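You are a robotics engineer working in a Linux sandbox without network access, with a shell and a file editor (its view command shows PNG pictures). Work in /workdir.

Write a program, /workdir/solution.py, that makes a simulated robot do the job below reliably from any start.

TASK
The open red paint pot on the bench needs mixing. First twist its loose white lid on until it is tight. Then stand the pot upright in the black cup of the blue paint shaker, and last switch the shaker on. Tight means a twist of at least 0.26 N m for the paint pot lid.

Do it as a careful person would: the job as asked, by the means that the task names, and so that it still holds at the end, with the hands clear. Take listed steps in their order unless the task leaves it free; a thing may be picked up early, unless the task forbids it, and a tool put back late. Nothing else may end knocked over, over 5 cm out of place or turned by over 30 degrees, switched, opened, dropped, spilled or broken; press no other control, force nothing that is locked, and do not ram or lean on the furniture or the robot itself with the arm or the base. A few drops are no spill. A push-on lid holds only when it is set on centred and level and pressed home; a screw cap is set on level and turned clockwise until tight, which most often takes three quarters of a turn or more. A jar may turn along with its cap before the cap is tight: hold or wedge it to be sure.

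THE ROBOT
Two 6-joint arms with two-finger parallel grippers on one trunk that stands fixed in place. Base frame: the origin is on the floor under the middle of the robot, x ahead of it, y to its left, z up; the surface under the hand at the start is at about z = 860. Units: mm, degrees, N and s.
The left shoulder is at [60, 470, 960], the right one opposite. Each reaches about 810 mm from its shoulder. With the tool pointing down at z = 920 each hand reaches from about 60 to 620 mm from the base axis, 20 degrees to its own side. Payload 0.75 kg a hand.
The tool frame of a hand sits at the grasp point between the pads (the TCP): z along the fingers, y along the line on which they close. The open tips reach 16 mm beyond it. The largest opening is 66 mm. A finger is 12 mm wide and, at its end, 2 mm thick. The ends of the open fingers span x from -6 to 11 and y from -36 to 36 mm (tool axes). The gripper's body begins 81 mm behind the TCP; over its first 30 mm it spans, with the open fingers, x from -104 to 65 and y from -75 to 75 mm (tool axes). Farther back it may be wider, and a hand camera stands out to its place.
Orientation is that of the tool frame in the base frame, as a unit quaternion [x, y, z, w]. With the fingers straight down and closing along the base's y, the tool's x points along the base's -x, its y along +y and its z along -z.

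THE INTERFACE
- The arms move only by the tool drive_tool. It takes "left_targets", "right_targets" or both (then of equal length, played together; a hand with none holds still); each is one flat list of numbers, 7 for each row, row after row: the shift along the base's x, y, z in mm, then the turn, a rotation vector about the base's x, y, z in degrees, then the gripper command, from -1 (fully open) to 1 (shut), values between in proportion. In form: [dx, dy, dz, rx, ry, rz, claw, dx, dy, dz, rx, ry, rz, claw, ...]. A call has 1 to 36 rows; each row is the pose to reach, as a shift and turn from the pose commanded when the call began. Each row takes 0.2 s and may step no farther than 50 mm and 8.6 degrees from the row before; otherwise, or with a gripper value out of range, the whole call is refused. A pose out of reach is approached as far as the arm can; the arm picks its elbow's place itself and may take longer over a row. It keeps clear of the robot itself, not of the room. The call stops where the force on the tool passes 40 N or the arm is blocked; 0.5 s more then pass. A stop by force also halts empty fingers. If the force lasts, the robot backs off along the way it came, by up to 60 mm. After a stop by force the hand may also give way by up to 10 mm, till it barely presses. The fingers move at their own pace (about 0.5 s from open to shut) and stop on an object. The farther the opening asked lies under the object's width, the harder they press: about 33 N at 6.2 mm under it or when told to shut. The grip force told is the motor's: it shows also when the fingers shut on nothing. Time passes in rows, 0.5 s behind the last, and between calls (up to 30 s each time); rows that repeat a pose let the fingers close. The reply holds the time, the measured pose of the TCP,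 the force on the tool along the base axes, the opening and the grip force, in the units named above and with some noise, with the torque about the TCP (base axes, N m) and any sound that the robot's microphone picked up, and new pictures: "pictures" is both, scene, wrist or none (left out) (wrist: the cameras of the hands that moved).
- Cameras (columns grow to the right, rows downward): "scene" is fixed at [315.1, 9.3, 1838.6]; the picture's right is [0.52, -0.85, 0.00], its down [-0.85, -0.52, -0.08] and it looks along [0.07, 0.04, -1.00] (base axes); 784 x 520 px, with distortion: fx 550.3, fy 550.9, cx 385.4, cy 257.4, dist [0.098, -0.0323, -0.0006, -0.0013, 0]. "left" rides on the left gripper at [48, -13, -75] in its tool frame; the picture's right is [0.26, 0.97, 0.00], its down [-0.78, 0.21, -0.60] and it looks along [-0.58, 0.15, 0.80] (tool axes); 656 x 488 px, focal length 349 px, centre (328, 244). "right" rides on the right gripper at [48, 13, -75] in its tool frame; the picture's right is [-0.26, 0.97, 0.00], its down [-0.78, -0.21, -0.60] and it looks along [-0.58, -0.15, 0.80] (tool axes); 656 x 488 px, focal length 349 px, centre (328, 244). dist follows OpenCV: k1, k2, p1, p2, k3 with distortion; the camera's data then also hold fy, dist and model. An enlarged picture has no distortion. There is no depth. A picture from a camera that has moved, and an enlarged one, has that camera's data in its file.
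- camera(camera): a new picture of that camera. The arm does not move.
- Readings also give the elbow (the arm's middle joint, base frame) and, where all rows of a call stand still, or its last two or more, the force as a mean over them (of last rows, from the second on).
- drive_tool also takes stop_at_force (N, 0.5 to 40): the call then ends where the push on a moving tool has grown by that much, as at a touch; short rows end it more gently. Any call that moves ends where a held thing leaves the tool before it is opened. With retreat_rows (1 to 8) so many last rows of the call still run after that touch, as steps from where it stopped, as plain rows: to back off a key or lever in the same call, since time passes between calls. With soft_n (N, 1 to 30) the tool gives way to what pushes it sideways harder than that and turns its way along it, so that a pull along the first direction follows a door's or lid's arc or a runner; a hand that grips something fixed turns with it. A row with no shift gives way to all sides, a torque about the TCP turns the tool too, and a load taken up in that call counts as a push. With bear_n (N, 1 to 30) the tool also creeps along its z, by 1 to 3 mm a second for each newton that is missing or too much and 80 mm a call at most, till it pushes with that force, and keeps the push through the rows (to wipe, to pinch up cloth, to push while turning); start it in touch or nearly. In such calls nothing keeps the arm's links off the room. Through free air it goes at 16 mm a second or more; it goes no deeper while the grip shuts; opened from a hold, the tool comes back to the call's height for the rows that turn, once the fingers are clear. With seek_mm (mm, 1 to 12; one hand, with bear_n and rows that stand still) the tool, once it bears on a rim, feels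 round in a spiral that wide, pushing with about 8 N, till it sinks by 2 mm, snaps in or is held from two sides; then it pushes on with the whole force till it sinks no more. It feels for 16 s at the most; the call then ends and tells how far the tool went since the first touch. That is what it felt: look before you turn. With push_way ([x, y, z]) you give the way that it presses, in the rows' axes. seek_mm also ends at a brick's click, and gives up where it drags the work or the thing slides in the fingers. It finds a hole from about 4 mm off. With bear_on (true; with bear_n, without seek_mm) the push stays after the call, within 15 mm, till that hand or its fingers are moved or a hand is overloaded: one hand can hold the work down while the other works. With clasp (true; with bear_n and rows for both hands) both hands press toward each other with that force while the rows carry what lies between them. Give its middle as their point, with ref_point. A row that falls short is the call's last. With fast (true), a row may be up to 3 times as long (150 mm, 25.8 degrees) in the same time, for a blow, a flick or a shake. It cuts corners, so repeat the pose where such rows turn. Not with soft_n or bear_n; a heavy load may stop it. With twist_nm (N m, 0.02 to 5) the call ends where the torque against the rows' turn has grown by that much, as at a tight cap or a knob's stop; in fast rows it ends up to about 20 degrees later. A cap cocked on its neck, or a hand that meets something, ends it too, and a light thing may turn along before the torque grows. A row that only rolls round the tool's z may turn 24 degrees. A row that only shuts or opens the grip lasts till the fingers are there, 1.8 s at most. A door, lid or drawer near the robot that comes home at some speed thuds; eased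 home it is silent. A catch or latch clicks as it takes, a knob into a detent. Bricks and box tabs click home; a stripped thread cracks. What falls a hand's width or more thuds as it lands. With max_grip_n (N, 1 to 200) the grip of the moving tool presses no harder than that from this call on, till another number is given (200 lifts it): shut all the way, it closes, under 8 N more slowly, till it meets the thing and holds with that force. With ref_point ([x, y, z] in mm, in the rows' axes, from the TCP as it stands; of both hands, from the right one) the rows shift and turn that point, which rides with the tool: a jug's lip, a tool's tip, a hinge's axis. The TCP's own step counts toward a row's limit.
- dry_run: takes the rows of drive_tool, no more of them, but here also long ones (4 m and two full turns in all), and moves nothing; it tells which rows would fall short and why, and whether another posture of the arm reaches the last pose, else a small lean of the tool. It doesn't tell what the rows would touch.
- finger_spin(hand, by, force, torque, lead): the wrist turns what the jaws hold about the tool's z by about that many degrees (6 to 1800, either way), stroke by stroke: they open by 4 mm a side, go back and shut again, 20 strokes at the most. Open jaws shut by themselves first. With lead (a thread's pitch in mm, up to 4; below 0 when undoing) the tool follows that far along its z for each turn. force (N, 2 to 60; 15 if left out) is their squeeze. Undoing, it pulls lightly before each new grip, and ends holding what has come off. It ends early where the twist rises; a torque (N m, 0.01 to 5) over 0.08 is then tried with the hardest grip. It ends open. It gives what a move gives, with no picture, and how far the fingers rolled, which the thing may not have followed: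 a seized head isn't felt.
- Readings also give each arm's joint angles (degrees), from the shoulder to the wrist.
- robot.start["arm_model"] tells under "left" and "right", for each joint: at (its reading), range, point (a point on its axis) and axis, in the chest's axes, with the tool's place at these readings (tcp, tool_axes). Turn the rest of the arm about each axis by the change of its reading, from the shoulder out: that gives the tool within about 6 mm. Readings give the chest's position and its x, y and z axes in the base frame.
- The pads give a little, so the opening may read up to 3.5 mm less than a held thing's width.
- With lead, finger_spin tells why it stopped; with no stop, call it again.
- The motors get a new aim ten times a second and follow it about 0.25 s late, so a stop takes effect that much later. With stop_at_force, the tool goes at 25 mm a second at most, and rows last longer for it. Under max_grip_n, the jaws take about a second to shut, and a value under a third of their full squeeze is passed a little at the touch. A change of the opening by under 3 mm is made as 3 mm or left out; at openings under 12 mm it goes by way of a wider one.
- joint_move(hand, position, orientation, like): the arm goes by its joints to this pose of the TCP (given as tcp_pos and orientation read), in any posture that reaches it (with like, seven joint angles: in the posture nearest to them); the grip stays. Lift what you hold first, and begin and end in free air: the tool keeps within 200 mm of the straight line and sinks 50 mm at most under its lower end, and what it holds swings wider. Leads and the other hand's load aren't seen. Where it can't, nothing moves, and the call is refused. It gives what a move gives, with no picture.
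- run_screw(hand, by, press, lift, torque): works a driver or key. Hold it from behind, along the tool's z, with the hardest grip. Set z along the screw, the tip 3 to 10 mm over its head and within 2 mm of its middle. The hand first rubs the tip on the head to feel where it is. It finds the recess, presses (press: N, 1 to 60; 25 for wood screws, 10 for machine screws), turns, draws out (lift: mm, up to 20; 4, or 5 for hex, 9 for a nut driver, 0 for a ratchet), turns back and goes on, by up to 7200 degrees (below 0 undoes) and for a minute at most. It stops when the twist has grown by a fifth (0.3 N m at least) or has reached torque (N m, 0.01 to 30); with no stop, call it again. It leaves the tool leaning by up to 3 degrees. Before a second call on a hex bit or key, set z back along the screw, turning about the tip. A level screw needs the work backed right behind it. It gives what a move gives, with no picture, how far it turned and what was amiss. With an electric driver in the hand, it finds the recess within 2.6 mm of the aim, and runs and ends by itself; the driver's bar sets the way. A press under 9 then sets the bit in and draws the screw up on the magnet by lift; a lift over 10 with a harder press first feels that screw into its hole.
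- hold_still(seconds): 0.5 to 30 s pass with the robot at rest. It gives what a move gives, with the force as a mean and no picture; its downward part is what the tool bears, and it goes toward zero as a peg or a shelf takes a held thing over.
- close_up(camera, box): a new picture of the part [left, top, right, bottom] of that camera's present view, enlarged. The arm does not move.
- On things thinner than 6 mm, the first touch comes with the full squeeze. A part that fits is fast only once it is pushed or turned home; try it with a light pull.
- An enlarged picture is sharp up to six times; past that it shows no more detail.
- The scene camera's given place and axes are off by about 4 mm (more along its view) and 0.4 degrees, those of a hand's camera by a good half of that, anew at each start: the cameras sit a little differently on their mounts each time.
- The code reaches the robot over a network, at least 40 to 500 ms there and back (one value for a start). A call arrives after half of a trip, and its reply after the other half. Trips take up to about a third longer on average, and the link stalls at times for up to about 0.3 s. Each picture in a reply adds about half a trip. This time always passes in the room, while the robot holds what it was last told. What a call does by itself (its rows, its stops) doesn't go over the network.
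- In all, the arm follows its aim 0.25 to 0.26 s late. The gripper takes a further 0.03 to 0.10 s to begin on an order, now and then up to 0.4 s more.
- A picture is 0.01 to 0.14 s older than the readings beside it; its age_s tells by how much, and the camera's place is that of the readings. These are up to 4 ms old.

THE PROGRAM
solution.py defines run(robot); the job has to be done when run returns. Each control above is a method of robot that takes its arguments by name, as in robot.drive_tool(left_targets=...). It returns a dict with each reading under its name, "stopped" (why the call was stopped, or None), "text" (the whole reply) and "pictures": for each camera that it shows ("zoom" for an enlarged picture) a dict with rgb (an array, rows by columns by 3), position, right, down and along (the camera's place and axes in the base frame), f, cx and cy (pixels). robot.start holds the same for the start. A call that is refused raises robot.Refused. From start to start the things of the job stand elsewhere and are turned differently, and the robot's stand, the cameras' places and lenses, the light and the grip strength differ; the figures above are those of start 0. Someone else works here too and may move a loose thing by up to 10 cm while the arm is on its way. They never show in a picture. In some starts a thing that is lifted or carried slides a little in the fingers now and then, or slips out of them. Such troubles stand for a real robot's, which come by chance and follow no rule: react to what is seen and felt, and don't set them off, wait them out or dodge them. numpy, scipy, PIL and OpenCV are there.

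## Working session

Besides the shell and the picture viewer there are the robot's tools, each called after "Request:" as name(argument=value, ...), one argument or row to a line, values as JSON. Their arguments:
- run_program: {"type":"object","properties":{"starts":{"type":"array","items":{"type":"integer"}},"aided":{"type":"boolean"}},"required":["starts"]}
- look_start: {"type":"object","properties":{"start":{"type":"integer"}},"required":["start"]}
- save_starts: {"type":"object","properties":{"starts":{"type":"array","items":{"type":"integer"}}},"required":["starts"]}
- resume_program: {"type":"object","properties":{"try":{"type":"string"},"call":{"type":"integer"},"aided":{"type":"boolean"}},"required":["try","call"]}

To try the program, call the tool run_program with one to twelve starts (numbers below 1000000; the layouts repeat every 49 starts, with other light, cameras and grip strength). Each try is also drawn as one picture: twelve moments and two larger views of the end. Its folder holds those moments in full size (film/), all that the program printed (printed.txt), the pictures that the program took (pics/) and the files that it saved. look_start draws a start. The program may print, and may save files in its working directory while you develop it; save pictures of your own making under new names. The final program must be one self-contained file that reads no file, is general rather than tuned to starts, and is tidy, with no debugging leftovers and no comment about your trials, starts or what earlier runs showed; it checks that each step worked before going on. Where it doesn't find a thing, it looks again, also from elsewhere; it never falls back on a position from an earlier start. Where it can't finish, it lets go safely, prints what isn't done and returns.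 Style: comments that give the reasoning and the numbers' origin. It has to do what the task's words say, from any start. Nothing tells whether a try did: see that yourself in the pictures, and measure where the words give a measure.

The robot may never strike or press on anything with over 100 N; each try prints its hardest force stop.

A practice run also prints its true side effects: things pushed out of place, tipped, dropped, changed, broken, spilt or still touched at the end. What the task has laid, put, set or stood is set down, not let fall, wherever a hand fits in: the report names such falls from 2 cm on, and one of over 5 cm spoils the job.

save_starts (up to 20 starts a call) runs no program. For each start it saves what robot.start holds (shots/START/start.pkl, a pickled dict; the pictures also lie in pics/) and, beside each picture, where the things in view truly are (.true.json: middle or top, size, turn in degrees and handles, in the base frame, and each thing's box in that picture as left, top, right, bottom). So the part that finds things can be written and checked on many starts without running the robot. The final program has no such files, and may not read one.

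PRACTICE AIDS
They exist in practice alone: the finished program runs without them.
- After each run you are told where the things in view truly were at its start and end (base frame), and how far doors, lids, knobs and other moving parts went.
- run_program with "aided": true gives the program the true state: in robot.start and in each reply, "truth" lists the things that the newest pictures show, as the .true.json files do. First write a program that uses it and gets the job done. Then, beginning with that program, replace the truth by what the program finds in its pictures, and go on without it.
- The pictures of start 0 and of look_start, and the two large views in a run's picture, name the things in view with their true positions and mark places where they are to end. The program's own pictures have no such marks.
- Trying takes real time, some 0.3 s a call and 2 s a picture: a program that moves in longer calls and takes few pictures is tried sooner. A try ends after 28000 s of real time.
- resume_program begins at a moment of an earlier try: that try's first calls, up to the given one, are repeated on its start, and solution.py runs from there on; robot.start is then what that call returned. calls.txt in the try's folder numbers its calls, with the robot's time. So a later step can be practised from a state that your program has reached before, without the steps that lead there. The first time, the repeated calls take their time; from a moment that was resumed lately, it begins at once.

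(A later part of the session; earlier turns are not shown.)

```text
truly, at the start (base frame, mm): paint pot middle [428.0, 97.0, 882.0], turned 63.0 degrees; paint shaker cup seat top [608.0, 30.0, 930.0], turned -90.0 degrees; paint shaker mode switch middle [530.0, 2.0, 887.0], turned to -0.0 degrees (shut 0.0, open 40.0); unpainted cat figure middle [350.0, -120.0, 892.0], turned -80.0 degrees; unpainted owl figure middle [380.0, 300.0, 894.0], turned -90.0 degrees; paint pot lid middle [365.0, -179.0, 903.0], turned -60.0 degrees; paint pot lid middle [430.0, -89.0, 903.0], turned -85.0 degrees; paint pot middle [365.0, -179.0, 882.0], turned -60.0 degrees; paint pot middle [430.0, -89.0, 882.0], turned -85.0 degrees; paint pot lid middle [450.0, 200.0, 866.0], turned 180.0 degrees; ultrasonic cleaner start key middle [546.0, 195.0, 902.0], slid to -0.0 (shut 0.0, open 3.0); plinth middle [370.0, 450.0, 871.0], turned -90.0 degrees; bench drill feed lever middle [551.0, 464.0, 1182.0], turned to -0.0 degrees (shut 0.0, open 60.0); paint shaker cup middle [608.0, 30.0, 933.0], slid to -0.0 (shut 0.0, open 4.0); paint shaker middle [600.0, 30.0, 890.0], turned -90.0 degrees; plinth middle [370.0, 530.0, 871.0], turned -90.0 degrees
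truly, at the end (base frame, mm): paint pot middle [452.0, 198.0, 882.0], turned -123.0 degrees; paint shaker cup seat top [608.0, 30.0, 930.0], turned -90.0 degrees; paint shaker mode switch middle [530.0, 2.0, 887.0], turned to -0.0 degrees (shut 0.0, open 40.0); paint pot lid middle [365.0, -179.0, 903.0], turned -60.0 degrees; paint pot middle [365.0, -179.0, 882.0], turned -60.0 degrees; unpainted cat figure middle [350.0, -120.0, 892.0], turned -80.0 degrees; paint pot lid middle [430.0, -89.0, 903.0], turned -85.0 degrees; paint pot middle [430.0, -89.0, 882.0], turned -85.0 degrees; bench drill feed lever middle [551.0, 464.0, 1182.0], turned to -0.0 degrees (shut 0.0, open 60.0); plinth middle [370.0, 450.0, 871.0], turned -90.0 degrees; plinth middle [370.0, 530.0, 871.0], turned -90.0 degrees; unpainted owl figure middle [380.0, 300.0, 894.0], turned -90.0 degrees; bench drill quill middle [580.0, 520.0, 1027.0], slid to 0.0 (shut 0.0, open 56.0); spray booth turntable middle [560.0, -311.0, 880.0], turned to 0.0 degrees (shut 0.0, open 360.0); bench drill chuck middle [580.0, 520.0, 992.0], turned to -0.0 degrees (shut 0.0, open 360.0); spray booth fan switch middle [435.0, -495.0, 896.0], turned to -0.0 degrees (shut 0.0, open 40.0)
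truly, parts that move: paint shaker mode switch turns from 0 (shut) to 40 (open) degrees: -0 at the start, -0 to -0 on the way, -0 at the end; ultrasonic cleaner start key slides from 0 (shut) to 3 (open) mm: -0 at the start, -0 to -0 on the way, -0 at the end; bench drill feed lever turns from 0 (shut) to 60 (open) degrees: -0 at the start, -0 to -0 on the way, -0 at the end; paint shaker cup slides from 0 (shut) to 4 (open) mm: -0 at the start, -0 to -0 on the way, -0 at the end; spray booth fan switch turns from 0 (shut) to 40 (open) degrees: -0 at the start, -0 to -0 on the way, -0 at the end; bench drill quill slides from 0 (shut) to 56 (open) mm: 0 at the start, 0 to 0 on the way, 0 at the end; bench drill chuck turns from 0 (shut) to 360 (open) degrees: -0 at the start, -0 to -0 on the way, -0 at the end; spray booth turntable turns from 0 (shut) to 360 (open) degrees: 0 at the start, 0 to 0 on the way, 0 at the end
Trouble: the pot isn't under the lid.
Trouble: the lid isn't to be seen where it was expected.
Trouble: the lid isn't to be seen where it was expected.
Trouble: the lid isn't to be seen where it was expected.
Trouble: the lid isn't to be seen where it was expected.
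Trouble: the lid isn't to be seen where it was expected.
Trouble: the lid isn't to be seen where it was expected.
Trouble: the lid isn't to be seen where it was expected.
Trouble: the lid isn't to be seen where it was expected.
Trouble: the lid isn't to be seen where it was expected.
Trouble: the lid isn't to be seen where it was expected.
Trouble: the lid isn't to be seen where it was expected.
Not done: tightening the lid, standing the pot in the cup, switching on

start 11: the program ran to its end; ended at 386 s after 233 calls; force stops 0; side effects: none; picture: runs/034_start11/film.png
truly, at the start (base frame, mm): paint pot middle [420.0, 183.0, 882.0], turned -170.0 degrees; paint shaker cup seat top [658.0, 80.0, 930.0], turned -90.0 degrees; paint shaker mode switch middle [580.0, 52.0, 887.0], turned to -0.0 degrees (shut 0.0, open 40.0); unpainted owl figure middle [430.0, 350.0, 894.0], turned -90.0 degrees; sponge middle [400.0, -530.0, 876.0]; paint pot lid middle [500.0, 250.0, 866.0], turned 180.0 degrees; paint pot lid middle [480.0, 98.0, 903.0], turned -85.0 degrees; spray booth fan switch middle [485.0, -445.0, 896.0], turned to -0.0 degrees (shut 0.0, open 40.0); paint pot middle [480.0, 98.0, 882.0], turned -85.0 degrees; paint pot lid middle [415.0, 8.0, 903.0], turned -60.0 degrees; plinth middle [420.0, 500.0, 871.0], turned -90.0 degrees; ultrasonic cleaner start key middle [596.0, 245.0, 902.0], slid to -0.0 (shut 0.0, open 3.0); paint pot middle [415.0, 8.0, 882.0], turned -60.0 degrees; plinth middle [420.0, 580.0, 871.0], turned -90.0 degrees; diorama base middle [450.0, -720.0, 866.0], turned -90.0 degrees; unpainted cat figure middle [400.0, -70.0, 892.0], turned -80.0 degrees
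truly, at the end (base frame, mm): paint pot middle [657.0, 81.0, 952.0], turned -1.0 degrees; paint shaker cup seat top [658.0, 79.0, 930.0], turned -91.0 degrees; paint shaker mode switch middle [579.0, 54.0, 899.0], turned to 39.9 degrees (shut 0.0, open 40.0); unpainted cat figure middle [400.0, -70.0, 892.0], turned -80.0 degrees; paint pot lid middle [415.0, 8.0, 903.0], turned -60.0 degrees; paint pot middle [415.0, 8.0, 882.0], turned -60.0 degrees; unpainted owl figure middle [430.0, 350.0, 894.0], turned -90.0 degrees; plinth middle [420.0, 500.0, 871.0], turned -90.0 degrees; bench drill power switch middle [585.0, 570.0, 1094.0], turned to -0.0 degrees (shut 0.0, open 40.0); plinth middle [420.0, 580.0, 871.0], turned -90.0 degrees; spray booth fan switch middle [485.0, -445.0, 896.0], turned to -0.0 degrees (shut 0.0, open 40.0); paint pot lid middle [480.0, 98.0, 903.0], turned -85.0 degrees; bench drill quill middle [630.0, 570.0, 1027.0], slid to 0.0 (shut 0.0, open 56.0); sponge middle [400.0, -530.0, 876.0]; paint pot middle [480.0, 98.0, 882.0], turned -85.0 degrees; bench drill chuck middle [630.0, 570.0, 992.0], turned to -0.0 degrees (shut 0.0, open 360.0)
truly, parts that move: paint shaker mode switch turns from 0 (shut) to 40 (open) degrees: -0 at the start, -0 to 39.9 on the way, 39.9 at the end; spray booth fan switch turns from 0 (shut) to 40 (open) degrees: -0 at the start, -0 to -0 on the way, -0 at the end; ultrasonic cleaner start key slides from 0 (shut) to 3 (open) mm: -0 at the start, -0 to -0 on the way, -0 at the end; spray booth turntable turns from 0 (shut) to 360 (open) degrees: 0 at the start, 0 to 0 on the way, 0 at the end; paint shaker cup slides from 0 (shut) to 4 (open) mm: -0 at the start, -0 to 0.1 on the way, 0 at the end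; figure bench second top drawer slides from 0 (shut) to 400 (open) mm: 0 at the start, 0 to 0 on the way, 0 at the end; bench drill quill slides from 0 (shut) to 56 (open) mm: 0 at the start, 0 to 0 on the way, 0 at the end; bench drill chuck turns from 0 (shut) to 360 (open) degrees: -0 at the start, -0 to -0 on the way, -0 at the end
Done: the lid is tight, the pot stands in the cup and the shaker runs.

start 12: the program ran to its end; ended at 517 s after 282 calls; force stops 0; side effects: none; picture: runs/034_start12/film.png
truly, at the start (base frame, mm): paint pot middle [337.0, 170.0, 882.0], turned 90.0 degrees; paint shaker cup seat top [608.0, -20.0, 930.0], turned -90.0 degrees; paint shaker mode switch middle [530.0, -48.0, 887.0], turned to -0.0 degrees (shut 0.0, open 40.0); paint pot lid middle [336.0, -60.0, 903.0], turned -60.0 degrees; paint pot middle [336.0, -60.0, 882.0], turned -60.0 degrees; unpainted owl figure middle [380.0, 250.0, 894.0], turned -90.0 degrees; paint pot lid middle [401.0, 30.0, 903.0], turned -85.0 degrees; unpainted cat figure middle [350.0, -170.0, 892.0], turned -80.0 degrees; paint pot middle [401.0, 30.0, 882.0], turned -85.0 degrees; paint pot lid middle [450.0, 150.0, 866.0], turned 180.0 degrees; plinth middle [370.0, 400.0, 871.0], turned -90.0 degrees; ultrasonic cleaner start key middle [546.0, 145.0, 902.0], slid to -0.0 (shut 0.0, open 3.0); paint shaker cup middle [608.0, -20.0, 933.0], slid to -0.0 (shut 0.0, open 4.0); plinth middle [370.0, 480.0, 871.0], turned -90.0 degrees; paint shaker middle [600.0, -20.0, 890.0], turned -90.0 degrees; bench drill quill middle [580.0, 470.0, 1027.0], slid to 0.0 (shut 0.0, open 56.0)
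truly, at the end (base frame, mm): paint pot middle [451.0, 149.0, 882.0], turned -77.0 degrees; paint shaker cup seat top [608.0, -20.0, 930.0], turned -90.0 degrees; paint shaker mode switch middle [530.0, -48.0, 887.0], turned to -0.0 degrees (shut 0.0, open 40.0); unpainted cat figure middle [350.0, -170.0, 892.0], turned -80.0 degrees; paint pot lid middle [336.0, -60.0, 903.0], turned -60.0 degrees; paint pot middle [336.0, -60.0, 882.0], turned -60.0 degrees; paint pot lid middle [401.0, 30.0, 903.0], turned -85.0 degrees; paint pot middle [401.0, 30.0, 882.0], turned -85.0 degrees; plinth middle [370.0, 480.0, 871.0], turned -90.0 degrees; plinth middle [370.0, 400.0, 871.0], turned -90.0 degrees; filament spool middle [380.0, 635.0, 883.0], turned -40.0 degrees; bench drill quill middle [580.0, 470.0, 1027.0], slid to 0.0 (shut 0.0, open 56.0); unpainted owl figure middle [380.0, 250.0, 894.0], turned -90.0 degrees; bench drill chuck middle [580.0, 470.0, 992.0], turned to -0.0 degrees (shut 0.0, open 360.0); spray booth turntable middle [560.0, -361.0, 880.0], turned to 0.0 degrees (shut 0.0, open 360.0); paint shaker cup middle [608.0, -20.0, 933.0], slid to -0.0 (shut 0.0, open 4.0)
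truly, parts that move: paint shaker mode switch turns from 0 (shut) to 40 (open) degrees: -0 at the start, -0 to -0 on the way, -0 at the end; ultrasonic cleaner start key slides from 0 (shut) to 3 (open) mm: -0 at the start, -0 to -0 on the way, -0 at the end; paint shaker cup slides from 0 (shut) to 4 (open) mm: -0 at the start, -0 to -0 on the way, -0 at the end; bench drill quill slides from 0 (shut) to 56 (open) mm: 0 at the start, 0 to 0 on the way, 0 at the end; spray booth fan switch turns from 0 (shut) to 40 (open) degrees: -0 at the start, -0 to -0 on the way, -0 at the end; bench drill chuck turns from 0 (shut) to 360 (open) degrees: -0 at the start, -0 to -0 on the way, -0 at the end; bench drill bit slides from 0 (shut) to 14 (open) mm: -0 at the start, -0 to -0 on the way, -0 at the end; spray booth turntable turns from 0 (shut) to 360 (open) degrees: 0 at the start, 0 to 0 on the way, 0 at the end
Trouble: the pot isn't under the lid.
Trouble: the lid isn't to be seen where it was expected.
Trouble: the lid isn't to be seen where it was expected.
Trouble: the lid isn't to be seen where it was expected.
Trouble: the lid isn't to be seen where it was expected.
Trouble: the lid isn't to be seen where it was expected.
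Trouble: the lid isn't to be seen where it was expected.
Trouble: the lid isn't to be seen where it was expected.
Trouble: the lid isn't to be seen where it was expected.
Trouble: the lid isn't to be seen where it was expected.
Trouble: the lid isn't to be seen where it was expected.
Trouble: the lid isn't to be seen where it was expected.
Not done: tightening the lid, standing the pot in the cup, switching on

start 13: the program ran to its end; ended at 389 s after 257 calls; force stops 0; side effects: none; picture: runs/034_start13/film.png
truly, at the start (base frame, mm): paint pot middle [374.0, 213.0, 882.0], turned 88.0 degrees; paint shaker cup seat top [658.0, 30.0, 930.0], turned -90.0 degrees; paint shaker mode switch middle [580.0, 2.0, 887.0], turned to -0.0 degrees (shut 0.0, open 40.0); unpainted cat figure middle [400.0, -120.0, 892.0], turned -80.0 degrees; paint pot lid middle [415.0, 48.0, 903.0], turned -60.0 degrees; unpainted owl figure middle [430.0, 300.0, 894.0], turned -90.0 degrees; paint pot middle [415.0, 48.0, 882.0], turned -60.0 degrees; paint pot lid middle [480.0, 138.0, 903.0], turned -85.0 degrees; paint pot middle [480.0, 138.0, 882.0], turned -85.0 degrees; paint pot lid middle [500.0, 200.0, 866.0], turned 180.0 degrees; plinth middle [420.0, 450.0, 871.0], turned -90.0 degrees; ultrasonic cleaner start key middle [596.0, 195.0, 902.0], slid to -0.0 (shut 0.0, open 3.0); paint shaker cup middle [658.0, 30.0, 933.0], slid to -0.0 (shut 0.0, open 4.0); plinth middle [420.0, 530.0, 871.0], turned -90.0 degrees; paint shaker middle [650.0, 30.0, 890.0], turned -90.0 degrees
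truly, at the end (base frame, mm): paint pot middle [501.0, 200.0, 882.0], turned -121.0 degrees; paint shaker cup seat top [658.0, 30.0, 930.0], turned -90.0 degrees; paint shaker mode switch middle [580.0, 2.0, 887.0], turned to -0.0 degrees (shut 0.0, open 40.0); unpainted cat figure middle [400.0, -120.0, 892.0], turned -80.0 degrees; plinth middle [420.0, 450.0, 871.0], turned -90.0 degrees; paint pot lid middle [415.0, 48.0, 903.0], turned -60.0 degrees; plinth middle [420.0, 530.0, 871.0], turned -90.0 degrees; unpainted owl figure middle [430.0, 300.0, 894.0], turned -90.0 degrees; paint pot middle [415.0, 48.0, 882.0], turned -60.0 degrees; bench drill quill middle [630.0, 520.0, 1027.0], slid to 0.0 (shut 0.0, open 56.0); filament spool middle [430.0, 685.0, 883.0], turned -40.0 degrees; spray booth turntable middle [610.0, -311.0, 880.0], turned to 0.0 degrees (shut 0.0, open 360.0); bench drill chuck middle [630.0, 520.0, 992.0], turned to -0.0 degrees (shut 0.0, open 360.0); paint pot lid middle [501.0, 200.0, 904.0], turned -177.0 degrees; paint pot lid middle [480.0, 138.0, 903.0], turned -85.0 degrees; paint pot middle [480.0, 138.0, 882.0], turned -85.0 degrees
truly, parts that move: paint shaker mode switch turns from 0 (shut) to 40 (open) degrees: -0 at the start, -0 to -0 on the way, -0 at the end; ultrasonic cleaner start key slides from 0 (shut) to 3 (open) mm: -0 at the start, -0 to -0 on the way, -0 at the end; paint shaker cup slides from 0 (shut) to 4 (open) mm: -0 at the start, -0 to -0 on the way, -0 at the end; spray booth turntable turns from 0 (shut) to 360 (open) degrees: 0 at the start, 0 to 0 on the way, 0 at the end; paint shaker shaft slides from -3 (shut) to 3 (open) mm: 0 at the start, 0 to 0 on the way, 0 at the end; figure bench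 second top drawer slides from 0 (shut) to 400 (open) mm: 0 at the start, 0 to 0 on the way, 0 at the end; bench drill quill slides from 0 (shut) to 56 (open) mm: 0 at the start, 0 to 0 on the way, 0 at the end; bench drill chuck turns from 0 (shut) to 360 (open) degrees: -0 at the start, -0 to -0 on the way, -0 at the end
Trouble: the pot isn't under the lid.
Trouble: the lid isn't to be seen where it was expected.
Trouble: the lid isn't to be seen where it was expected.
Trouble: the lid isn't to be seen where it was expected.
Trouble: the lid isn't to be seen where it was expected.
Trouble: the lid isn't to be seen where it was expected.
Trouble: the lid isn't to be seen where it was expected.
Trouble: the lid isn't to be seen where it was expected.
Trouble: the lid isn't to be seen where it was expected.
Trouble: the lid isn't to be seen where it was expected.
Trouble: the lid isn't to be seen where it was expected.
Trouble: the lid isn't to be seen where it was expected.
Not done: tightening the lid, standing the pot in the cup, switching on

start 14: the program ran to its end; ended at 327 s after 238 calls; force stops 0; side effects: none; picture: runs/034_start14/film.png
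truly, at the start (base frame, mm): paint pot middle [481.0, 135.0, 882.0], turned -25.0 degrees; paint shaker cup seat top [608.0, 30.0, 930.0], turned -90.0 degrees; paint shaker mode switch middle [530.0, 2.0, 887.0], turned to -0.0 degrees (shut 0.0, open 40.0); paint pot lid middle [365.0, -65.0, 903.0], turned -60.0 degrees; unpainted cat figure middle [350.0, -120.0, 892.0], turned -80.0 degrees; unpainted owl figure middle [380.0, 300.0, 894.0], turned -90.0 degrees; paint pot middle [365.0, -65.0, 882.0], turned -60.0 degrees; paint pot lid middle [430.0, 25.0, 903.0], turned -85.0 degrees; paint pot lid middle [450.0, 200.0, 866.0], turned 180.0 degrees; paint pot middle [430.0, 25.0, 882.0], turned -85.0 degrees; ultrasonic cleaner start key middle [546.0, 195.0, 902.0], slid to -0.0 (shut 0.0, open 3.0); plinth middle [370.0, 450.0, 871.0], turned -90.0 degrees; paint shaker cup middle [608.0, 30.0, 933.0], slid to -0.0 (shut 0.0, open 4.0); cleaner tank middle [665.0, 250.0, 955.0], turned -180.0 degrees; paint shaker middle [600.0, 30.0, 890.0], turned -90.0 degrees; plinth middle [370.0, 530.0, 871.0], turned -90.0 degrees
truly, at the end (base frame, mm): paint pot middle [570.0, 116.0, 882.0], turned -26.0 degrees; paint shaker cup seat top [608.0, 30.0, 930.0], turned -90.0 degrees; paint shaker mode switch middle [530.0, 2.0, 887.0], turned to -0.0 degrees (shut 0.0, open 40.0); unpainted cat figure middle [350.0, -120.0, 892.0], turned -80.0 degrees; paint pot lid middle [365.0, -65.0, 903.0], turned -60.0 degrees; bench drill power switch middle [535.0, 520.0, 1094.0], turned to -0.0 degrees (shut 0.0, open 40.0); paint pot middle [365.0, -65.0, 882.0], turned -60.0 degrees; bench drill feed lever middle [551.0, 464.0, 1182.0], turned to -0.0 degrees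 (shut 0.0, open 60.0); plinth middle [370.0, 450.0, 871.0], turned -90.0 degrees; plinth middle [370.0, 530.0, 871.0], turned -90.0 degrees; unpainted owl figure middle [380.0, 300.0, 894.0], turned -90.0 degrees; paint pot lid middle [430.0, 25.0, 903.0], turned -85.0 degrees; bench drill quill middle [580.0, 520.0, 1027.0], slid to 0.0 (shut 0.0, open 56.0); paint pot middle [430.0, 25.0, 882.0], turned -85.0 degrees; bench drill chuck middle [580.0, 520.0, 992.0], turned to -0.0 degrees (shut 0.0, open 360.0); filament spool middle [380.0, 685.0, 883.0], turned -40.0 degrees
truly, parts that move: paint shaker mode switch turns from 0 (shut) to 40 (open) degrees: -0 at the start, -0 to -0 on the way, -0 at the end; ultrasonic cleaner start key slides from 0 (shut) to 3 (open) mm: -0 at the start, -0 to -0 on the way, -0 at the end; paint shaker cup slides from 0 (shut) to 4 (open) mm: -0 at the start, -0 to -0 on the way, -0 at the end; bench drill quill slides from 0 (shut) to 56 (open) mm: 0 at the start, 0 to 0 on the way, 0 at the end; bench drill chuck turns from 0 (shut) to 360 (open) degrees: -0 at the start, -0 to -0 on the way, -0 at the end; bench drill bit slides from 0 (shut) to 14 (open) mm: -0 at the start, -0 to -0 on the way, -0 at the end; spray booth turntable turns from 0 (shut) to 360 (open) degrees: 0 at the start, 0 to 0 on the way, 0 at the end; paint shaker shaft slides from -3 (shut) to 3 (open) mm: 0 at the start, 0 to 0 on the way, 0 at the end
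Trouble: the lid didn't go on the pot.
Trouble: the lid has been moved.
Trouble: the lid has been moved.
Trouble: the lid has been moved.
Trouble: the lid has been moved.
Trouble: the lid has been moved.
Trouble: the lid has been moved.
Trouble: the lid has been moved.
Trouble: the lid has been moved.
Trouble: the lid has been moved.
Trouble: the lid has been moved.
Trouble: the lid has been moved.
Not done: tightening the lid, standing the pot in the cup, switching on

start 15: the program ran to its end; ended at 337 s after 236 calls; force stops 0; side effects: none; picture: runs/034_start15/film.png
truly, at the start (base frame, mm): paint pot middle [492.0, 209.0, 882.0], turned -177.0 degrees; paint shaker cup seat top [608.0, -20.0, 930.0], turned -90.0 degrees; paint shaker mode switch middle [530.0, -48.0, 887.0], turned to -0.0 degrees (shut 0.0, open 40.0); unpainted owl figure middle [380.0, 250.0, 894.0], turned -90.0 degrees; paint pot lid middle [415.0, -60.0, 903.0], turned -60.0 degrees; unpainted cat figure middle [350.0, -170.0, 892.0], turned -80.0 degrees; paint pot middle [415.0, -60.0, 882.0], turned -60.0 degrees; paint pot lid middle [450.0, 150.0, 866.0], turned 180.0 degrees; paint pot lid middle [480.0, 30.0, 903.0], turned -85.0 degrees; plinth middle [370.0, 400.0, 871.0], turned -90.0 degrees; paint pot middle [480.0, 30.0, 882.0], turned -85.0 degrees; ultrasonic cleaner start key middle [546.0, 145.0, 902.0], slid to -0.0 (shut 0.0, open 3.0); bench drill feed lever middle [551.0, 414.0, 1182.0], turned to -0.0 degrees (shut 0.0, open 60.0); bench drill power switch middle [535.0, 470.0, 1094.0], turned to -0.0 degrees (shut 0.0, open 40.0); plinth middle [370.0, 480.0, 871.0], turned -90.0 degrees; paint shaker cup middle [608.0,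 -20.0, 933.0], slid to -0.0 (shut 0.0, open 4.0)
truly, at the end (base frame, mm): paint pot middle [608.0, -23.0, 952.0], turned -12.0 degrees; paint shaker cup seat top [608.0, -20.0, 930.0], turned -91.0 degrees; paint shaker mode switch middle [529.0, -47.0, 899.0], turned to 39.9 degrees (shut 0.0, open 40.0); unpainted cat figure middle [350.0, -170.0, 892.0], turned -80.0 degrees; paint pot lid middle [415.0, -60.0, 903.0], turned -60.0 degrees; bench drill power switch middle [535.0, 470.0, 1094.0], turned to -0.0 degrees (shut 0.0, open 40.0); paint pot middle [415.0, -60.0, 882.0], turned -60.0 degrees; bench drill feed lever middle [551.0, 414.0, 1182.0], turned to -0.0 degrees (shut 0.0, open 60.0); plinth middle [370.0, 480.0, 871.0], turned -90.0 degrees; plinth middle [370.0, 400.0, 871.0], turned -90.0 degrees; filament spool middle [380.0, 635.0, 883.0], turned -40.0 degrees; bench drill quill middle [580.0, 470.0, 1027.0], slid to 0.0 (shut 0.0, open 56.0); unpainted owl figure middle [380.0, 250.0, 894.0], turned -90.0 degrees; paint pot lid middle [480.0, 31.0, 903.0], turned -85.0 degrees; bench drill chuck middle [580.0, 470.0, 992.0], turned to -0.0 degrees (shut 0.0, open 360.0); paint pot middle [480.0, 31.0, 882.0], turned -85.0 degrees
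truly, parts that move: paint shaker mode switch turns from 0 (shut) to 40 (open) degrees: -0 at the start, -0 to 40 on the way, 39.9 at the end; ultrasonic cleaner start key slides from 0 (shut) to 3 (open) mm: -0 at the start, -0 to -0 on the way, -0 at the end; bench drill feed lever turns from 0 (shut) to 60 (open) degrees: -0 at the start, -0 to -0 on the way, -0 at the end; bench drill power switch turns from 0 (shut) to 40 (open) degrees: -0 at the start, -0 to -0 on the way, -0 at the end; paint shaker cup slides from 0 (shut) to 4 (open) mm: -0 at the start, -0 to 3 on the way, 0 at the end; bench drill quill slides from 0 (shut) to 56 (open) mm: 0 at the start, 0 to 0 on the way, 0 at the end; bench drill chuck turns from 0 (shut) to 360 (open) degrees: -0 at the start, -0 to -0 on the way, -0 at the end; spray booth turntable turns from 0 (shut) to 360 (open) degrees: 0 at the start, 0 to 0 on the way, 0 at the end
Done: the lid is tight, the pot stands in the cup and the shaker runs.
```

```bash
cd /workdir && python3 rep.py 034 | cut -c1-420 | grep -v "isn't to be seen" | awk '!s[$0]++' | head -90
```

```text
== 034_start10
SURVEY0 
 PICK12 sink6.8/12 touch0.2 gl28.3 START_35 {271 dz39 t0} sink5.0/15 {59 dz23 t1} mouth=0.11 
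 TO_MEE59 
 !! Trouble: the pot isn't under the lid. sink36.9/11 SURVEY82 T[.00] lid=0.29 lid=0.36 
 !! Not done: tightening the lid, standing the pot in the cup, switching on
== 034_start11
 PICK12 sink9.0/12 touch-1.7 gl28.2 START_35 {37 dz37 t0} sink5.8/17 {184 dz22 t1} mouth=0.23 
 TO_MEE60 HOLD_B64 lookr(0.76_2.6)_STALE gr29.8 T[.08 .05 .02] REGRIP78 sink0.0/6 gl28.8 T[.06 .03 .05 .09 .10 .02 .07 .14 .04 .04 .11 .32 .31 .39 .09 -.01 .02] REGRIP110 {295 dz22 t2} sink-1.2/8 gl28.5 T[.40] REGRIP130 sink-2.7/11 gl30.1 sink-1.6/7 gl28.5 
 STAND_163 cd-0.4,-0.7 cd-2.4,-1. fd-0.3,-0.9 sink-0.0/15 SURVEY187 cd-0.,0.2 SWITCH204 gl11.8 ['heard: click'] SURVEY220 
 !! Done: the lid is tight, the pot stands in the cup and the shaker runs.
== 034_start12
 PICK12 sink7.4/11 touch-0.1 gl28.3 START_34 {313 dz38 t0} sink4.4/16 {101 dz22 t1} lookl(0.64_4.0)_STALE mouth=0.1 
 TO_MEE58 
 !! Trouble: the pot isn't under the lid. T[.05] sink35.9/12 SURVEY81 lid=0.54 lid=0.38 
== 034_start13
 PICK12 sink8.9/12 touch-1.5 gl28.2 START_35 {270 dz35 t0} sink4.8/13 {56 dz22 t1} lookl(0.36_5.1)_STALE mouth=0.09 
 !! Trouble: the pot isn't under the lid. ['left hand out of reach, approached as far as the arm can: row 5 (row sink38.9/8 SURVEY78 lid=0.4 
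== 034_start14
 PICK12 sink8.2/13 touch-1.2 gl28.5 mouth=0.07 SURVEY36 ['left hand out of reach, approached as far as the arm can: row 2 (row 
 !! Trouble: the lid didn't go on the pot. T[-.02] ['left hand out of reach, approached as far as the arm can: row 10 (ro sink0.2/17 SURVEY69 T[.05] 
 PICK81 lid=0.66 
 !! Trouble: the lid has been moved. SURVEY84 T[-.04] 
 PICK96 lid=0.65 
 !! Trouble: the lid has been moved. SURVEY99 T[-.04] 
 PICK111 lid=0.65 
 !! Trouble: the lid has been moved. SURVEY114 T[-.05] 
 PICK126 lid=0.65 
 !! Trouble: the lid has been moved. SURVEY129 T[-.02] 
 PICK141 lid=0.65 
 !! Trouble: the lid has been moved. SURVEY144 T[.02] 
 PICK156 lid=0.65 
 !! Trouble: the lid has been moved. SURVEY159 T[.08] 
 PICK171 lid=0.64 
 !! Trouble: the lid has been moved. SURVEY175 T[.03] 
 PICK187 lid=0.65 
 !! Trouble: the lid has been moved. SURVEY190 T[-.02] 
 PICK202 lid=0.66 
 !! Trouble: the lid has been moved. SURVEY205 T[.09] 
 PICK217 lid=0.65 
 !! Trouble: the lid has been moved. SURVEY220 T[.13] 
 PICK232 lid=0.65 
 !! Trouble: the lid has been moved. T[.08] 
== 034_start15
 PICK12 sink7.6/14 touch-0.5 gl28.1 START_37 {18 dz34 t0} sink5.8/21 {165 dz23 t1} mouth=0.23 
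 TO_MEE67 HOLD_B71 gr29.9 T[.02 .03 .05] REGRIP86 sink-0.6/8 gl28.4 T[.12 .07 .07 .05 .13 .11 .13 .06 .13 .08 .17 .31 .38 .04 -.02 -.00] REGRIP120 {272 dz21 t2} sink-0.6/7 gl28.6 T[.31 .36 .43] REGRIP141 {277 dz21 t2} sink-0.5/7 gl28.4 
 STAND_158 cd-0.6,-0.3 cd-1.8,1.8 fd-0.3,-1.1 sink-3.0/16 SURVEY183 cd-0.2,-0. SWITCH200 settle8 gl12.8 ['heard: click'] SURVEY223 
== 034_start2
SURVEY0 lid=0.28 lid=0.64 lid=0.26 
== 034_start4
 PICK12 sink7.2/14 touch-0.2 gl28.4 START_37 {192 dz37 t0} sink4.8/20 {340 dz22 t1} lookl(0.37_5.0)_STALE mouth=0.25 
 TO_MEE65 HOLD_B69 lookr(0.70_2.6)_STALE lookr(0.62_2.9)_STALE gr27.3 T[-.02 .04 .13] REGRIP86 sink0.0/11 gl28.6 T[.09 .09 .12 .12 .06 .12 .07 .10 .09 .12 .21 .28 .33 .39 .07 .08 .14] REGRIP124 {89 dz21 t2} sink-1.6/12 gl27.8 T[.48] REGRIP148 sink-1.1/9 gl28.9 
 STAND_166 {91 dz21 t5} cd-0.5,0.2 cd0.4,-1.3 fd-3.,0.7 sink-0.7/17 SURVEY191 SWITCH208 gl12.4 ['heard: click'] SURVEY227 
== 034_start5
 PICK12 sink6.8/12 touch0.4 gl28.2 START_36 {31 dz37 t0} sink5.9/17 {180 dz23 t1} lookl(0.60_2.7)_STALE mouth=0.25 
 TO_MEE62 HOLD_B66 gr29.9 T[.06 .02 .05] REGRIP82 sink-1.7/18 gl28.6 T[.06 .06 .06 .07 .11 .04 .07 .09 .12 .06 .23 .27 .33 .47 -.01 .02 .01] REGRIP130 {289 dz21 t3} sink-0.6/11 gl28.6 T[.43] REGRIP153 sink-2.3/6 gl28.9 
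 STAND_168 cd-0.5,0.1 cd1.,0.1 fd0.1,-1.6 sink-1.0/9 SURVEY184 cd-0.2,0.3 SWITCH201 gl11.9 ['heard: click'] SURVEY219 
== 034_start6
 PICK12 sink7.5/12 touch0. gl28.5 START_35 {23 dz38 t0} sink4.9/18 {166 dz22 t1} lookl(0.16_5.0)_STALE mouth=0.19 
 TO_MEE62 HOLD_B66 gr29.5 T[.05 .09 .07] REGRIP86 sink-0.2/15 gl28.5 T[.10 .10 .08 .11 .09 .12 .07 .10 .15 .04 .18 .29 .35 .43 .04 .02 .09] REGRIP128 {279 dz21 t1} sink-1.7/14 gl28.3 T[.43] REGRIP154 sink0.2/10 gl28.7 
 STAND_174 cd-1.6,1. cd1.3,-0.8 fd1.1,0.9 sink-0.1/18 SURVEY200 cd0.,0.2 lid=0.61 lid=0.59 lid=0.6 lid=0.6 lid=0.62 lid=0.61 lid=0.6 SWITCH217 gl12.8 ['heard: click'] SURVEY234 lid=0.67 lid=0.68 
== 034_start7
 PICK12 sink8.3/11 touch-0.7 gl28.8 START_34 {76 dz37 t0} sink5.9/16 {223 dz22 t1} lookl(0.66_2.8)_STALE mouth=0.22 
 TO_MEE59 HOLD_B63 gr30.0 T[-.07 -.01 -.01] REGRIP80 sink-0.1/6 gl28.5 T[.05 .04 .06 .05 .13 .09 .14 .08 .09 .09 .23 .24 .31 .43 .02 .03 .02] REGRIP114 {332 dz21 t1} sink0.1/11 gl28.5 T[.41] REGRIP135 sink-0.0/9 gl28.8 
 STAND_152 cd-0.6,0.1 {334 dz21 t5} cd-1.7,-1.3 fd0.9,-0.3 sink-1.5/13 SURVEY175 SWITCH192 gl12.0 ['heard: click'] SURVEY210 
== 034_start8
 PICK12 sink5.9/14 touch0.8 gl28.0 START_38 {215 dz37 t0} sink4.9/17 {4 dz23 t1} lookl(0.54_4.0)_STALE mouth=0.11 
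 TO_MEE64 HOLD_B68 gr30.4 T[.02 .03 .00] REGRIP86 sink-0.2/12 gl28.3 T[.05 .02 .06 .04 .10 .12 .12 .15 .11 .12 .27 .29 .32 .34 .40 -.01 .01 .02] REGRIP126 {111 dz21 t2} sink0.5/7 gl28.7 T[.27 .27 .40] REGRIP147 sink-0.7/7 gl28.7 
 STAND_165 cd-0.5,0. cd4.5,0.4 fd-1.8,0.1 sink-0.4/19 SURVEY195 cd-0.3,0.3 SWITCH212 gl11.5 ['heard: click'] SURVEY231 ['left hand out of reach, approached as far as the arm can: row 3 (row 
```

```bash
cd /workdir && head -30 runs/034_start2/trace.txt | cut -c1-220; echo; head -75 runs/034_start10/trace.txt | cut -c1-200
```

```text
> survey 0 t=0
      fit cup_score [605.2  27.  937. ] d [-0.7 -1.   0. ] 0.79
    find_shaker yaw 0.3
> find_lid 10 t=13 44.2
        truth [('pot lid', [450.0, 200.0, 866.0], 180.0, 0)]
    look 12 left (0.74 1.0)  at [446.2 182.4 990.2] shift [ 0.8 -8.6 -2.1] tilt [-0.2 -2.1 -2.4] w 46.1
      fit lid_score [443.5 198.4 904.2] d [-4.9  8.5  0. ] 0.28
        truth []
    look 14 left (0.77 0.7)  at [ 381.8   87.  1003.2] shift [ 0.4 -7.7 -1.8] tilt [-0.8 -1.9 -2.4] w 46.1
      fit lid_score [429.   27.7 904.2] d [-0.5  0.2  0. ] 0.64
        truth [('pot', [326.0, 24.0, 882.0], 47.0, 0)]
    look 16 left (0.84 0.9)  at [308.8  36.2 999.2] shift [-0.1 -7.5 -2.1] tilt [-1.3 -1.9 -2.4] w 46.1
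      fit lid_score [364.2 -60.4 904.2] d [-0.9  1.   0. ] 0.93
      red 0.0
        truth []
    look 18 left (0.84 0.8)  at [284.9  22.6 996.5] shift [ 0.2 -7.5 -1.8] tilt [-1.5 -1.8 -2.4] w 46.1
      fit lid_score [ 343.7 -110.4  904.2] d [-8.5  1.8  0. ] 0.26
!! Trouble: the lid isn't to be seen where it was expected.
> survey 18 t=26
(0 0.07)      fit cup_score [605.1  27.  937. ] d [-0.6 -0.7  0. ] 0.8
    find_shaker yaw 0.3
> find_lid 28 t=33 44.2
        truth [('pot lid', [450.0, 200.0, 866.0], 180.0, 0)]
    look 30 left (0.73 0.8)  at [448.2 190.  993.4] shift [ 0.9 -7.9 -2.4] tilt [-0.3 -2.1 -2.5] w 46.1
      fit lid_score [444.5 198.1 904.2] d [-3.9  8.4  0. ] 0.31
        truth []
    look 32 left (0.78 0.7)  at [380.4  86.1 999.8] shift [ 0.5 -7.9 -1.9] tilt [-0.8 -1.9 -2.4] w 46.1
      fit lid_score [428.9  27.8 904.2] d [-0.6  0.7  0. ] 0.64
        truth [('pot', [326.0, 24.0, 882.0], 47.0, 0)]
    look 34 left (0.84 0.9)  at [ 308.1   37.  1000.1] shift [-0.1 -7.5 -2. ] tilt [-1.3 -1.9 -2.4] w 46.1

> survey 0 t=0
      fit cup_score [611.9  26.5 937. ] d [-0.   0.2  0. ] 0.96
    find_shaker yaw 0.8
> find_lid 10 t=13 6.5
        truth [('pot lid', [450.0, 200.0, 866.0], 180.0, 0)]
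    look 12 left (0.66 0.9)  at [455.2 191.5 994.7] shift [ 4.1 -2.6 -0. ] tilt [ 0.1  1.6 -0. ] w 46.1
      fit lid_score [452.9 194.3 866.5] d [-0.2  0.4  0. ] 0.98
> pick 12 t=18 [452.9 194.3 866.5] 0.0
        truth [('pot lid', [450.0, 200.0, 866.0], 180.0, 0)]
    look 15 left (0.55 1.2)  at [452.  195.9 938. ] shift [ 4.2 -2.2 -0.8] tilt [0.3 1.6 0.4] w 46.1
      fit lid_score [452.8 194.6 866.5] d [-0.1  0.3  0. ] 0.97
        truth [('pot lid', [450.0, 200.0, 866.0], 180.0, 0)]
    look 18 left (0.50 1.2)  at [452.8 195.7 896. ] shift [ 3.8 -2.9 -0.2] tilt [0.3 1.6 0.5] w 46.1
      fit lid_score [452.7 194.4 866.5] d [-0.1 -0.2  0. ] 0.96
    sink left 6.8 n=12 miss [-0.1 -0.1]
    touched [-0.1  0.   0.2]
    grip left 28.3 F 33.2 at [455.2 193.8 876.4]
        truth [('pot lid', [452.0, 200.0, 867.0], 179.0, 1)]
    look 32 left (0.51 1.4)  at [455.3 194.  876.7] shift [ 3.8 -2.6  0.2] tilt [0.1 1.8 0.5] w 28.3
      fit near_lid_score [455.4 194.  866.5] d [ 2.8 -0.4  0. ] 0.87
        truth [('pot', [428.0, 97.0, 882.0], 63.0, 0), ('pot lid', [435.0, 88.0, 964.0], 152.0, 1)]
    look 35 left (0.70 0.7)  at [439.1  82.2 973.2] shift [ 5.5 -1.2 -0.3] tilt [ 0.4  1.6 -0. ] w 28.3
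      fit score [439.   82.5 963.1] d [-0.2 -0.1  0.1] 0.96
    see_lid seat [ 0.3 -0.1 10.1] r 14.65
      fit mouth_score [431.9  91.4 904. ] d [-0.1 -0.1  0. ] 0.97
> start_thread 35 t=50 [431.9  91.4 904. ]
        truth [('pot', [427.0, 97.0, 882.0], 64.0, 0), ('pot lid', [426.0, 96.0, 921.0], 153.0, 0)]
    look 38 left (0.64 0.7)  at [430.5  90.5 930.1] shift [ 5.3 -1.9  0.2] tilt [0.4 1.6 0.2] w 28.3
      fit score [430.3  90.9 919.9] d [-0.1  0.3 -0. ] 0.8
    see_lid seat [ 0.7  0.  10.2] r 14.65
    sink left 5.0 n=15 miss [-0.5  0.5]
        truth [('pot', [417.0, 103.0, 934.0], 62.0, 1), ('pot lid', [417.0, 103.0, 957.0], 3.0, 1)]
    look 59 left (0.62 1.1)  at [420.6  97.6 965.6] shift [ 4.2 -0.9 -0.2] tilt [-0.1  2.3  0.1] w 28.3
      fit score [420.8  97.4 955.6] d [-0.2  0.   0.1] 0.94
    see_lid seat [ 0.5  0.1 10.1] r 14.65
      fit mouth_score [423.8  97.  904. ] d [-8.1  5.6  0. ] 0.11
> to_meeting 59 t=87
        truth [('pot', [339.0, 146.0, 1057.0], -123.0, 1), ('pot lid', [339.0, 146.0, 1080.0], 179.0, 1)]
    look 63 left (0.81 0.7)  at [ 343.3  139.5 1088.7] shift [ 5.9 -1.9 -0. ] tilt [ 0.6  1.7 -0.1] w 28.3
      fit score [ 343.   139.9 1078.6] d [-0.1  0.1 -0. ] 0.94
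    see_lid seat [ 0.6  0.1 10.1] r 14.65
      red 0.05
!! Trouble: the pot isn't under the lid.
        truth [('pot', [446.0, 198.0, 1063.0], -124.0, 1), ('pot lid', [446.0, 199.0, 1086.0], 178.0, 1)]
    look 67 left (0.77 0.9)  at [ 449.7  193.5 1094. ] shift [ 4.  -2.1 -1. ] tilt [ 0.1  1.6 -0.3] w 28.3
    sink left 36.9 n=11 miss [-1.3  0.6]
> survey 82 t=124
(0 0.00)      fit cup_score [611.9  26.5 937. ] d [-0.1  0.2  0. ] 0.96
    find_shaker yaw 0.7
> find_lid 92 t=131 44.2
        truth [('pot', [452.0, 198.0, 882.0], -123.0, 0), ('pot lid', [452.0, 198.0, 904.0], 178.0, 0)]
    look 94 left (0.66 0.9)  at [454.  188.7 996. ] shift [ 3.8 -2.8 -0.4] tilt [0.2 1.7 0.1] w 46.3
      fit lid_score [455.1 192.  904.2] d [-0.  0.  0.] 0.98
      red 0.0
        truth []
    look 96 left (0.77 0.9)  at [ 295.7   32.2 1001.9] shift [ 7.4 -1.8  0.2] tilt [0.9 1.4 0.1] w 46.3
      fit lid_score [ 358.4 -133.7  904.2] d [ -9.6 -17.6   0. ] 0.29
        truth []
    look 98 left (0.76 0.8)  at [ 336.3   53.5 1000.8] shift [ 6.9 -1.7  0.1] tilt [0.9 1.5 0.1] w 46.3
      fit lid_score [432.3 -90.1 904.2] d [-3.8  3.   0. ] 0.36
        truth []
    look 100 left (0.77 0.9)  at [278.5  20.2 999.5] shift [ 7.7 -1.6  0.1] tilt [0.9 1.3 0. ] w 46.3
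      fit lid_score [ 370.6 -183.1  904.2] d [-0.9  0.8  0. ] 0.87
      red 0.0
!! Trouble: the lid isn't to be seen where it was expected.
> survey 100 t=150
(0 0.03)      fit cup_score [611.9  26.5 937. ] d [-0.   0.2  0. ] 0.96
    find_shaker yaw 0.7
> find_lid 110 t=157 44.2
        truth [('pot', [452.0, 198.0, 882.0], -123.0, 0), ('pot lid', [452.0, 198.0, 904.0], 178.0, 0)]
    look 112 left (0.65 0.9)  at [448.4 193.  996.5] shift [ 3.9 -2.7 -0. ] tilt [0.2 1.7 0.1] w 46.3
      fit lid_score [455.1 192.1 904.2] d [0.1 0.1 0. ] 0.98
      red 0.0
        truth []
    look 114 left (0.77 1.0)  at [296.9  25.9 999.4] shift [ 7.3 -1.6  0.4] tilt [0.9 1.4 0. ] w 46.3
```

```bash
cd /workdir && ls runs/034_start10/pics | grep -v json | head -30; cat mont.py; python3 mont.py 2 656 runs/034_start10/pics/063_left.png runs/034_start10/pics/094_left.png runs/034_start10/pics/059_left.png runs/034_start10/pics/035_left.png
```

```text
000_left.png
000_right.png
000_scene.png
004_zoom.png
005_zoom.png
006_zoom.png
007_zoom.png
008_zoom.png
009_zoom.png
010_zoom.png
014_left.png
018_left.png
022_left.png
039_left.png
043_left.png
047_left.png
073_left.png
078_left.png
083_left.png
107_zoom.png
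108_zoom.png
109_zoom.png
110_zoom.png
111_zoom.png
112_zoom.png
113_zoom.png
116_left.png
118_left.png
120_left.png
123_left.png
import cv2,sys,numpy as np
def mont(files,out,cols=3,w=520,label=True):
    ims=[]
    for f in files:
        i=cv2.imread(f) if isinstance(f,str) else f
        i=cv2.resize(i,(w,int(i.shape[0]*w/i.shape[1])),interpolation=cv2.INTER_AREA)
        if label and isinstance(f,str): cv2.putText(i,'/'.join(f.split('/')[-3::2]),(3,13),0,.42,(0,255,255),1)
        ims.append(i)
    h=max(i.shape[0] for i in ims)
    ims=[np.pad(i,((0,h-i.shape[0]),(0,0),(0,0))) for i in ims]
    while len(ims)%cols: ims.append(ims[0]*0)
    cv2.imwrite(out,np.vstack([np.hstack(ims[r:r+cols]) for r in range(0,len(ims),cols)]))
if __name__=='__main__':
    mont(sys.argv[3:],'/workdir/pics/m.png',int(sys.argv[1]),int(sys.argv[2]))[ WARN:0@0.023] global loadsave.cpp:275 findDecoder imread_('runs/034_start10/pics/063_left.png'): can't open/read file: check file path/integrity
Traceback (most recent call last):
  File "/workdir/mont.py", line 14, in <module>
    mont(sys.argv[3:],'/workdir/pics/m.png',int(sys.argv[1]),int(sys.argv[2]))
    ~~~~^^^^^^^^^^^^^^^^^^^^^^^^^^^^^^^^^^^^^^^^^^^^^^^^^^^^^^^^^^^^^^^^^^^^^^
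  File "/workdir/mont.py", line 6, in mont
    i=cv2.resize(i,(w,int(i.shape[0]*w/i.shape[1])),interpolation=cv2.INTER_AREA)
                          ^^^^^^^
AttributeError: 'NoneType' object has no attribute 'shape'
```

View /workdir/pics/m.png

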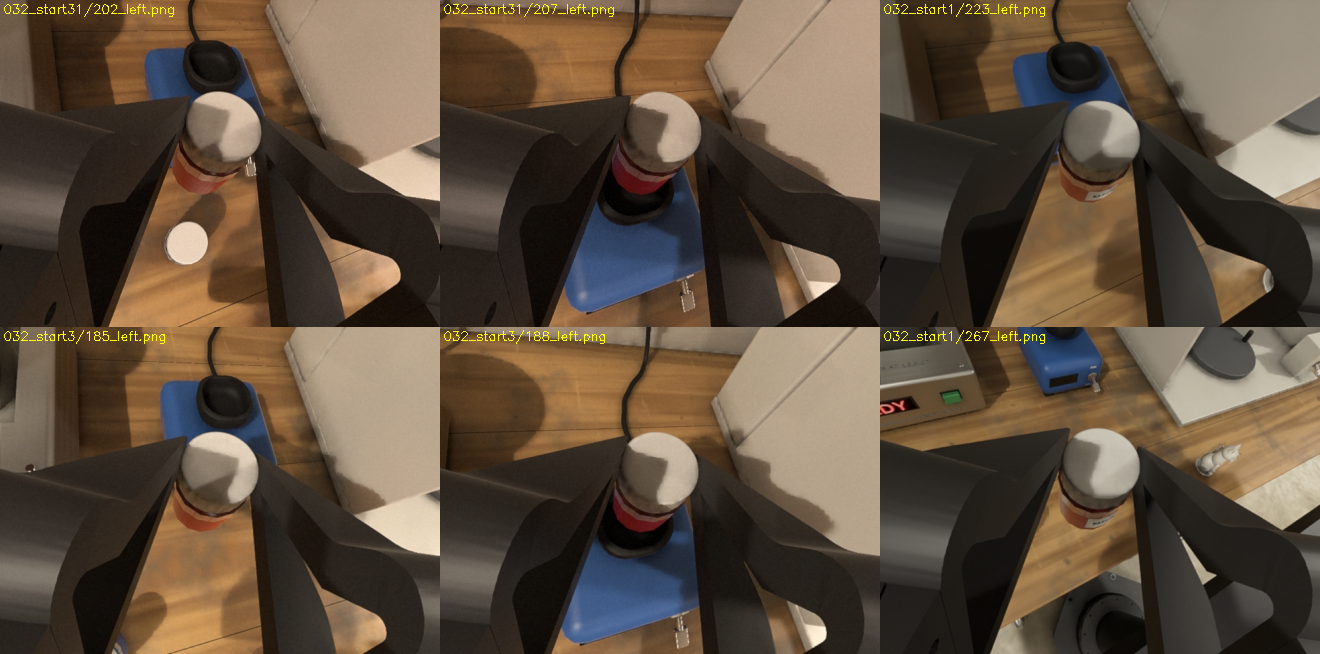

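```bash
cd /workdir && ls runs/034_start12/pics | grep left.png | head -14 | tr '\n' ' '; ls runs/034_start13/pics | grep left.png | head -14 | tr '\n' ' '; python3 mont.py 3 480 runs/034_start10/pics/{073,078,116}_left.png $(ls runs/034_start12/pics/*left.png | sed -n '8p;9p;11p') $(ls runs/034_start13/pics/*left.png | sed -n '8p;9p;11p')
```

```text
000_left.png 015_left.png 019_left.png 023_left.png 040_left.png 044_left.png 046_left.png 075_left.png 080_left.png 085_left.png 118_left.png 120_left.png 122_left.png 125_left.png 000_left.png 015_left.png 019_left.png 022_left.png 040_left.png 044_left.png 050_left.png 074_left.png 079_left.png 084_left.png 112_left.png 114_left.png 116_left.png 130_left.png 
```

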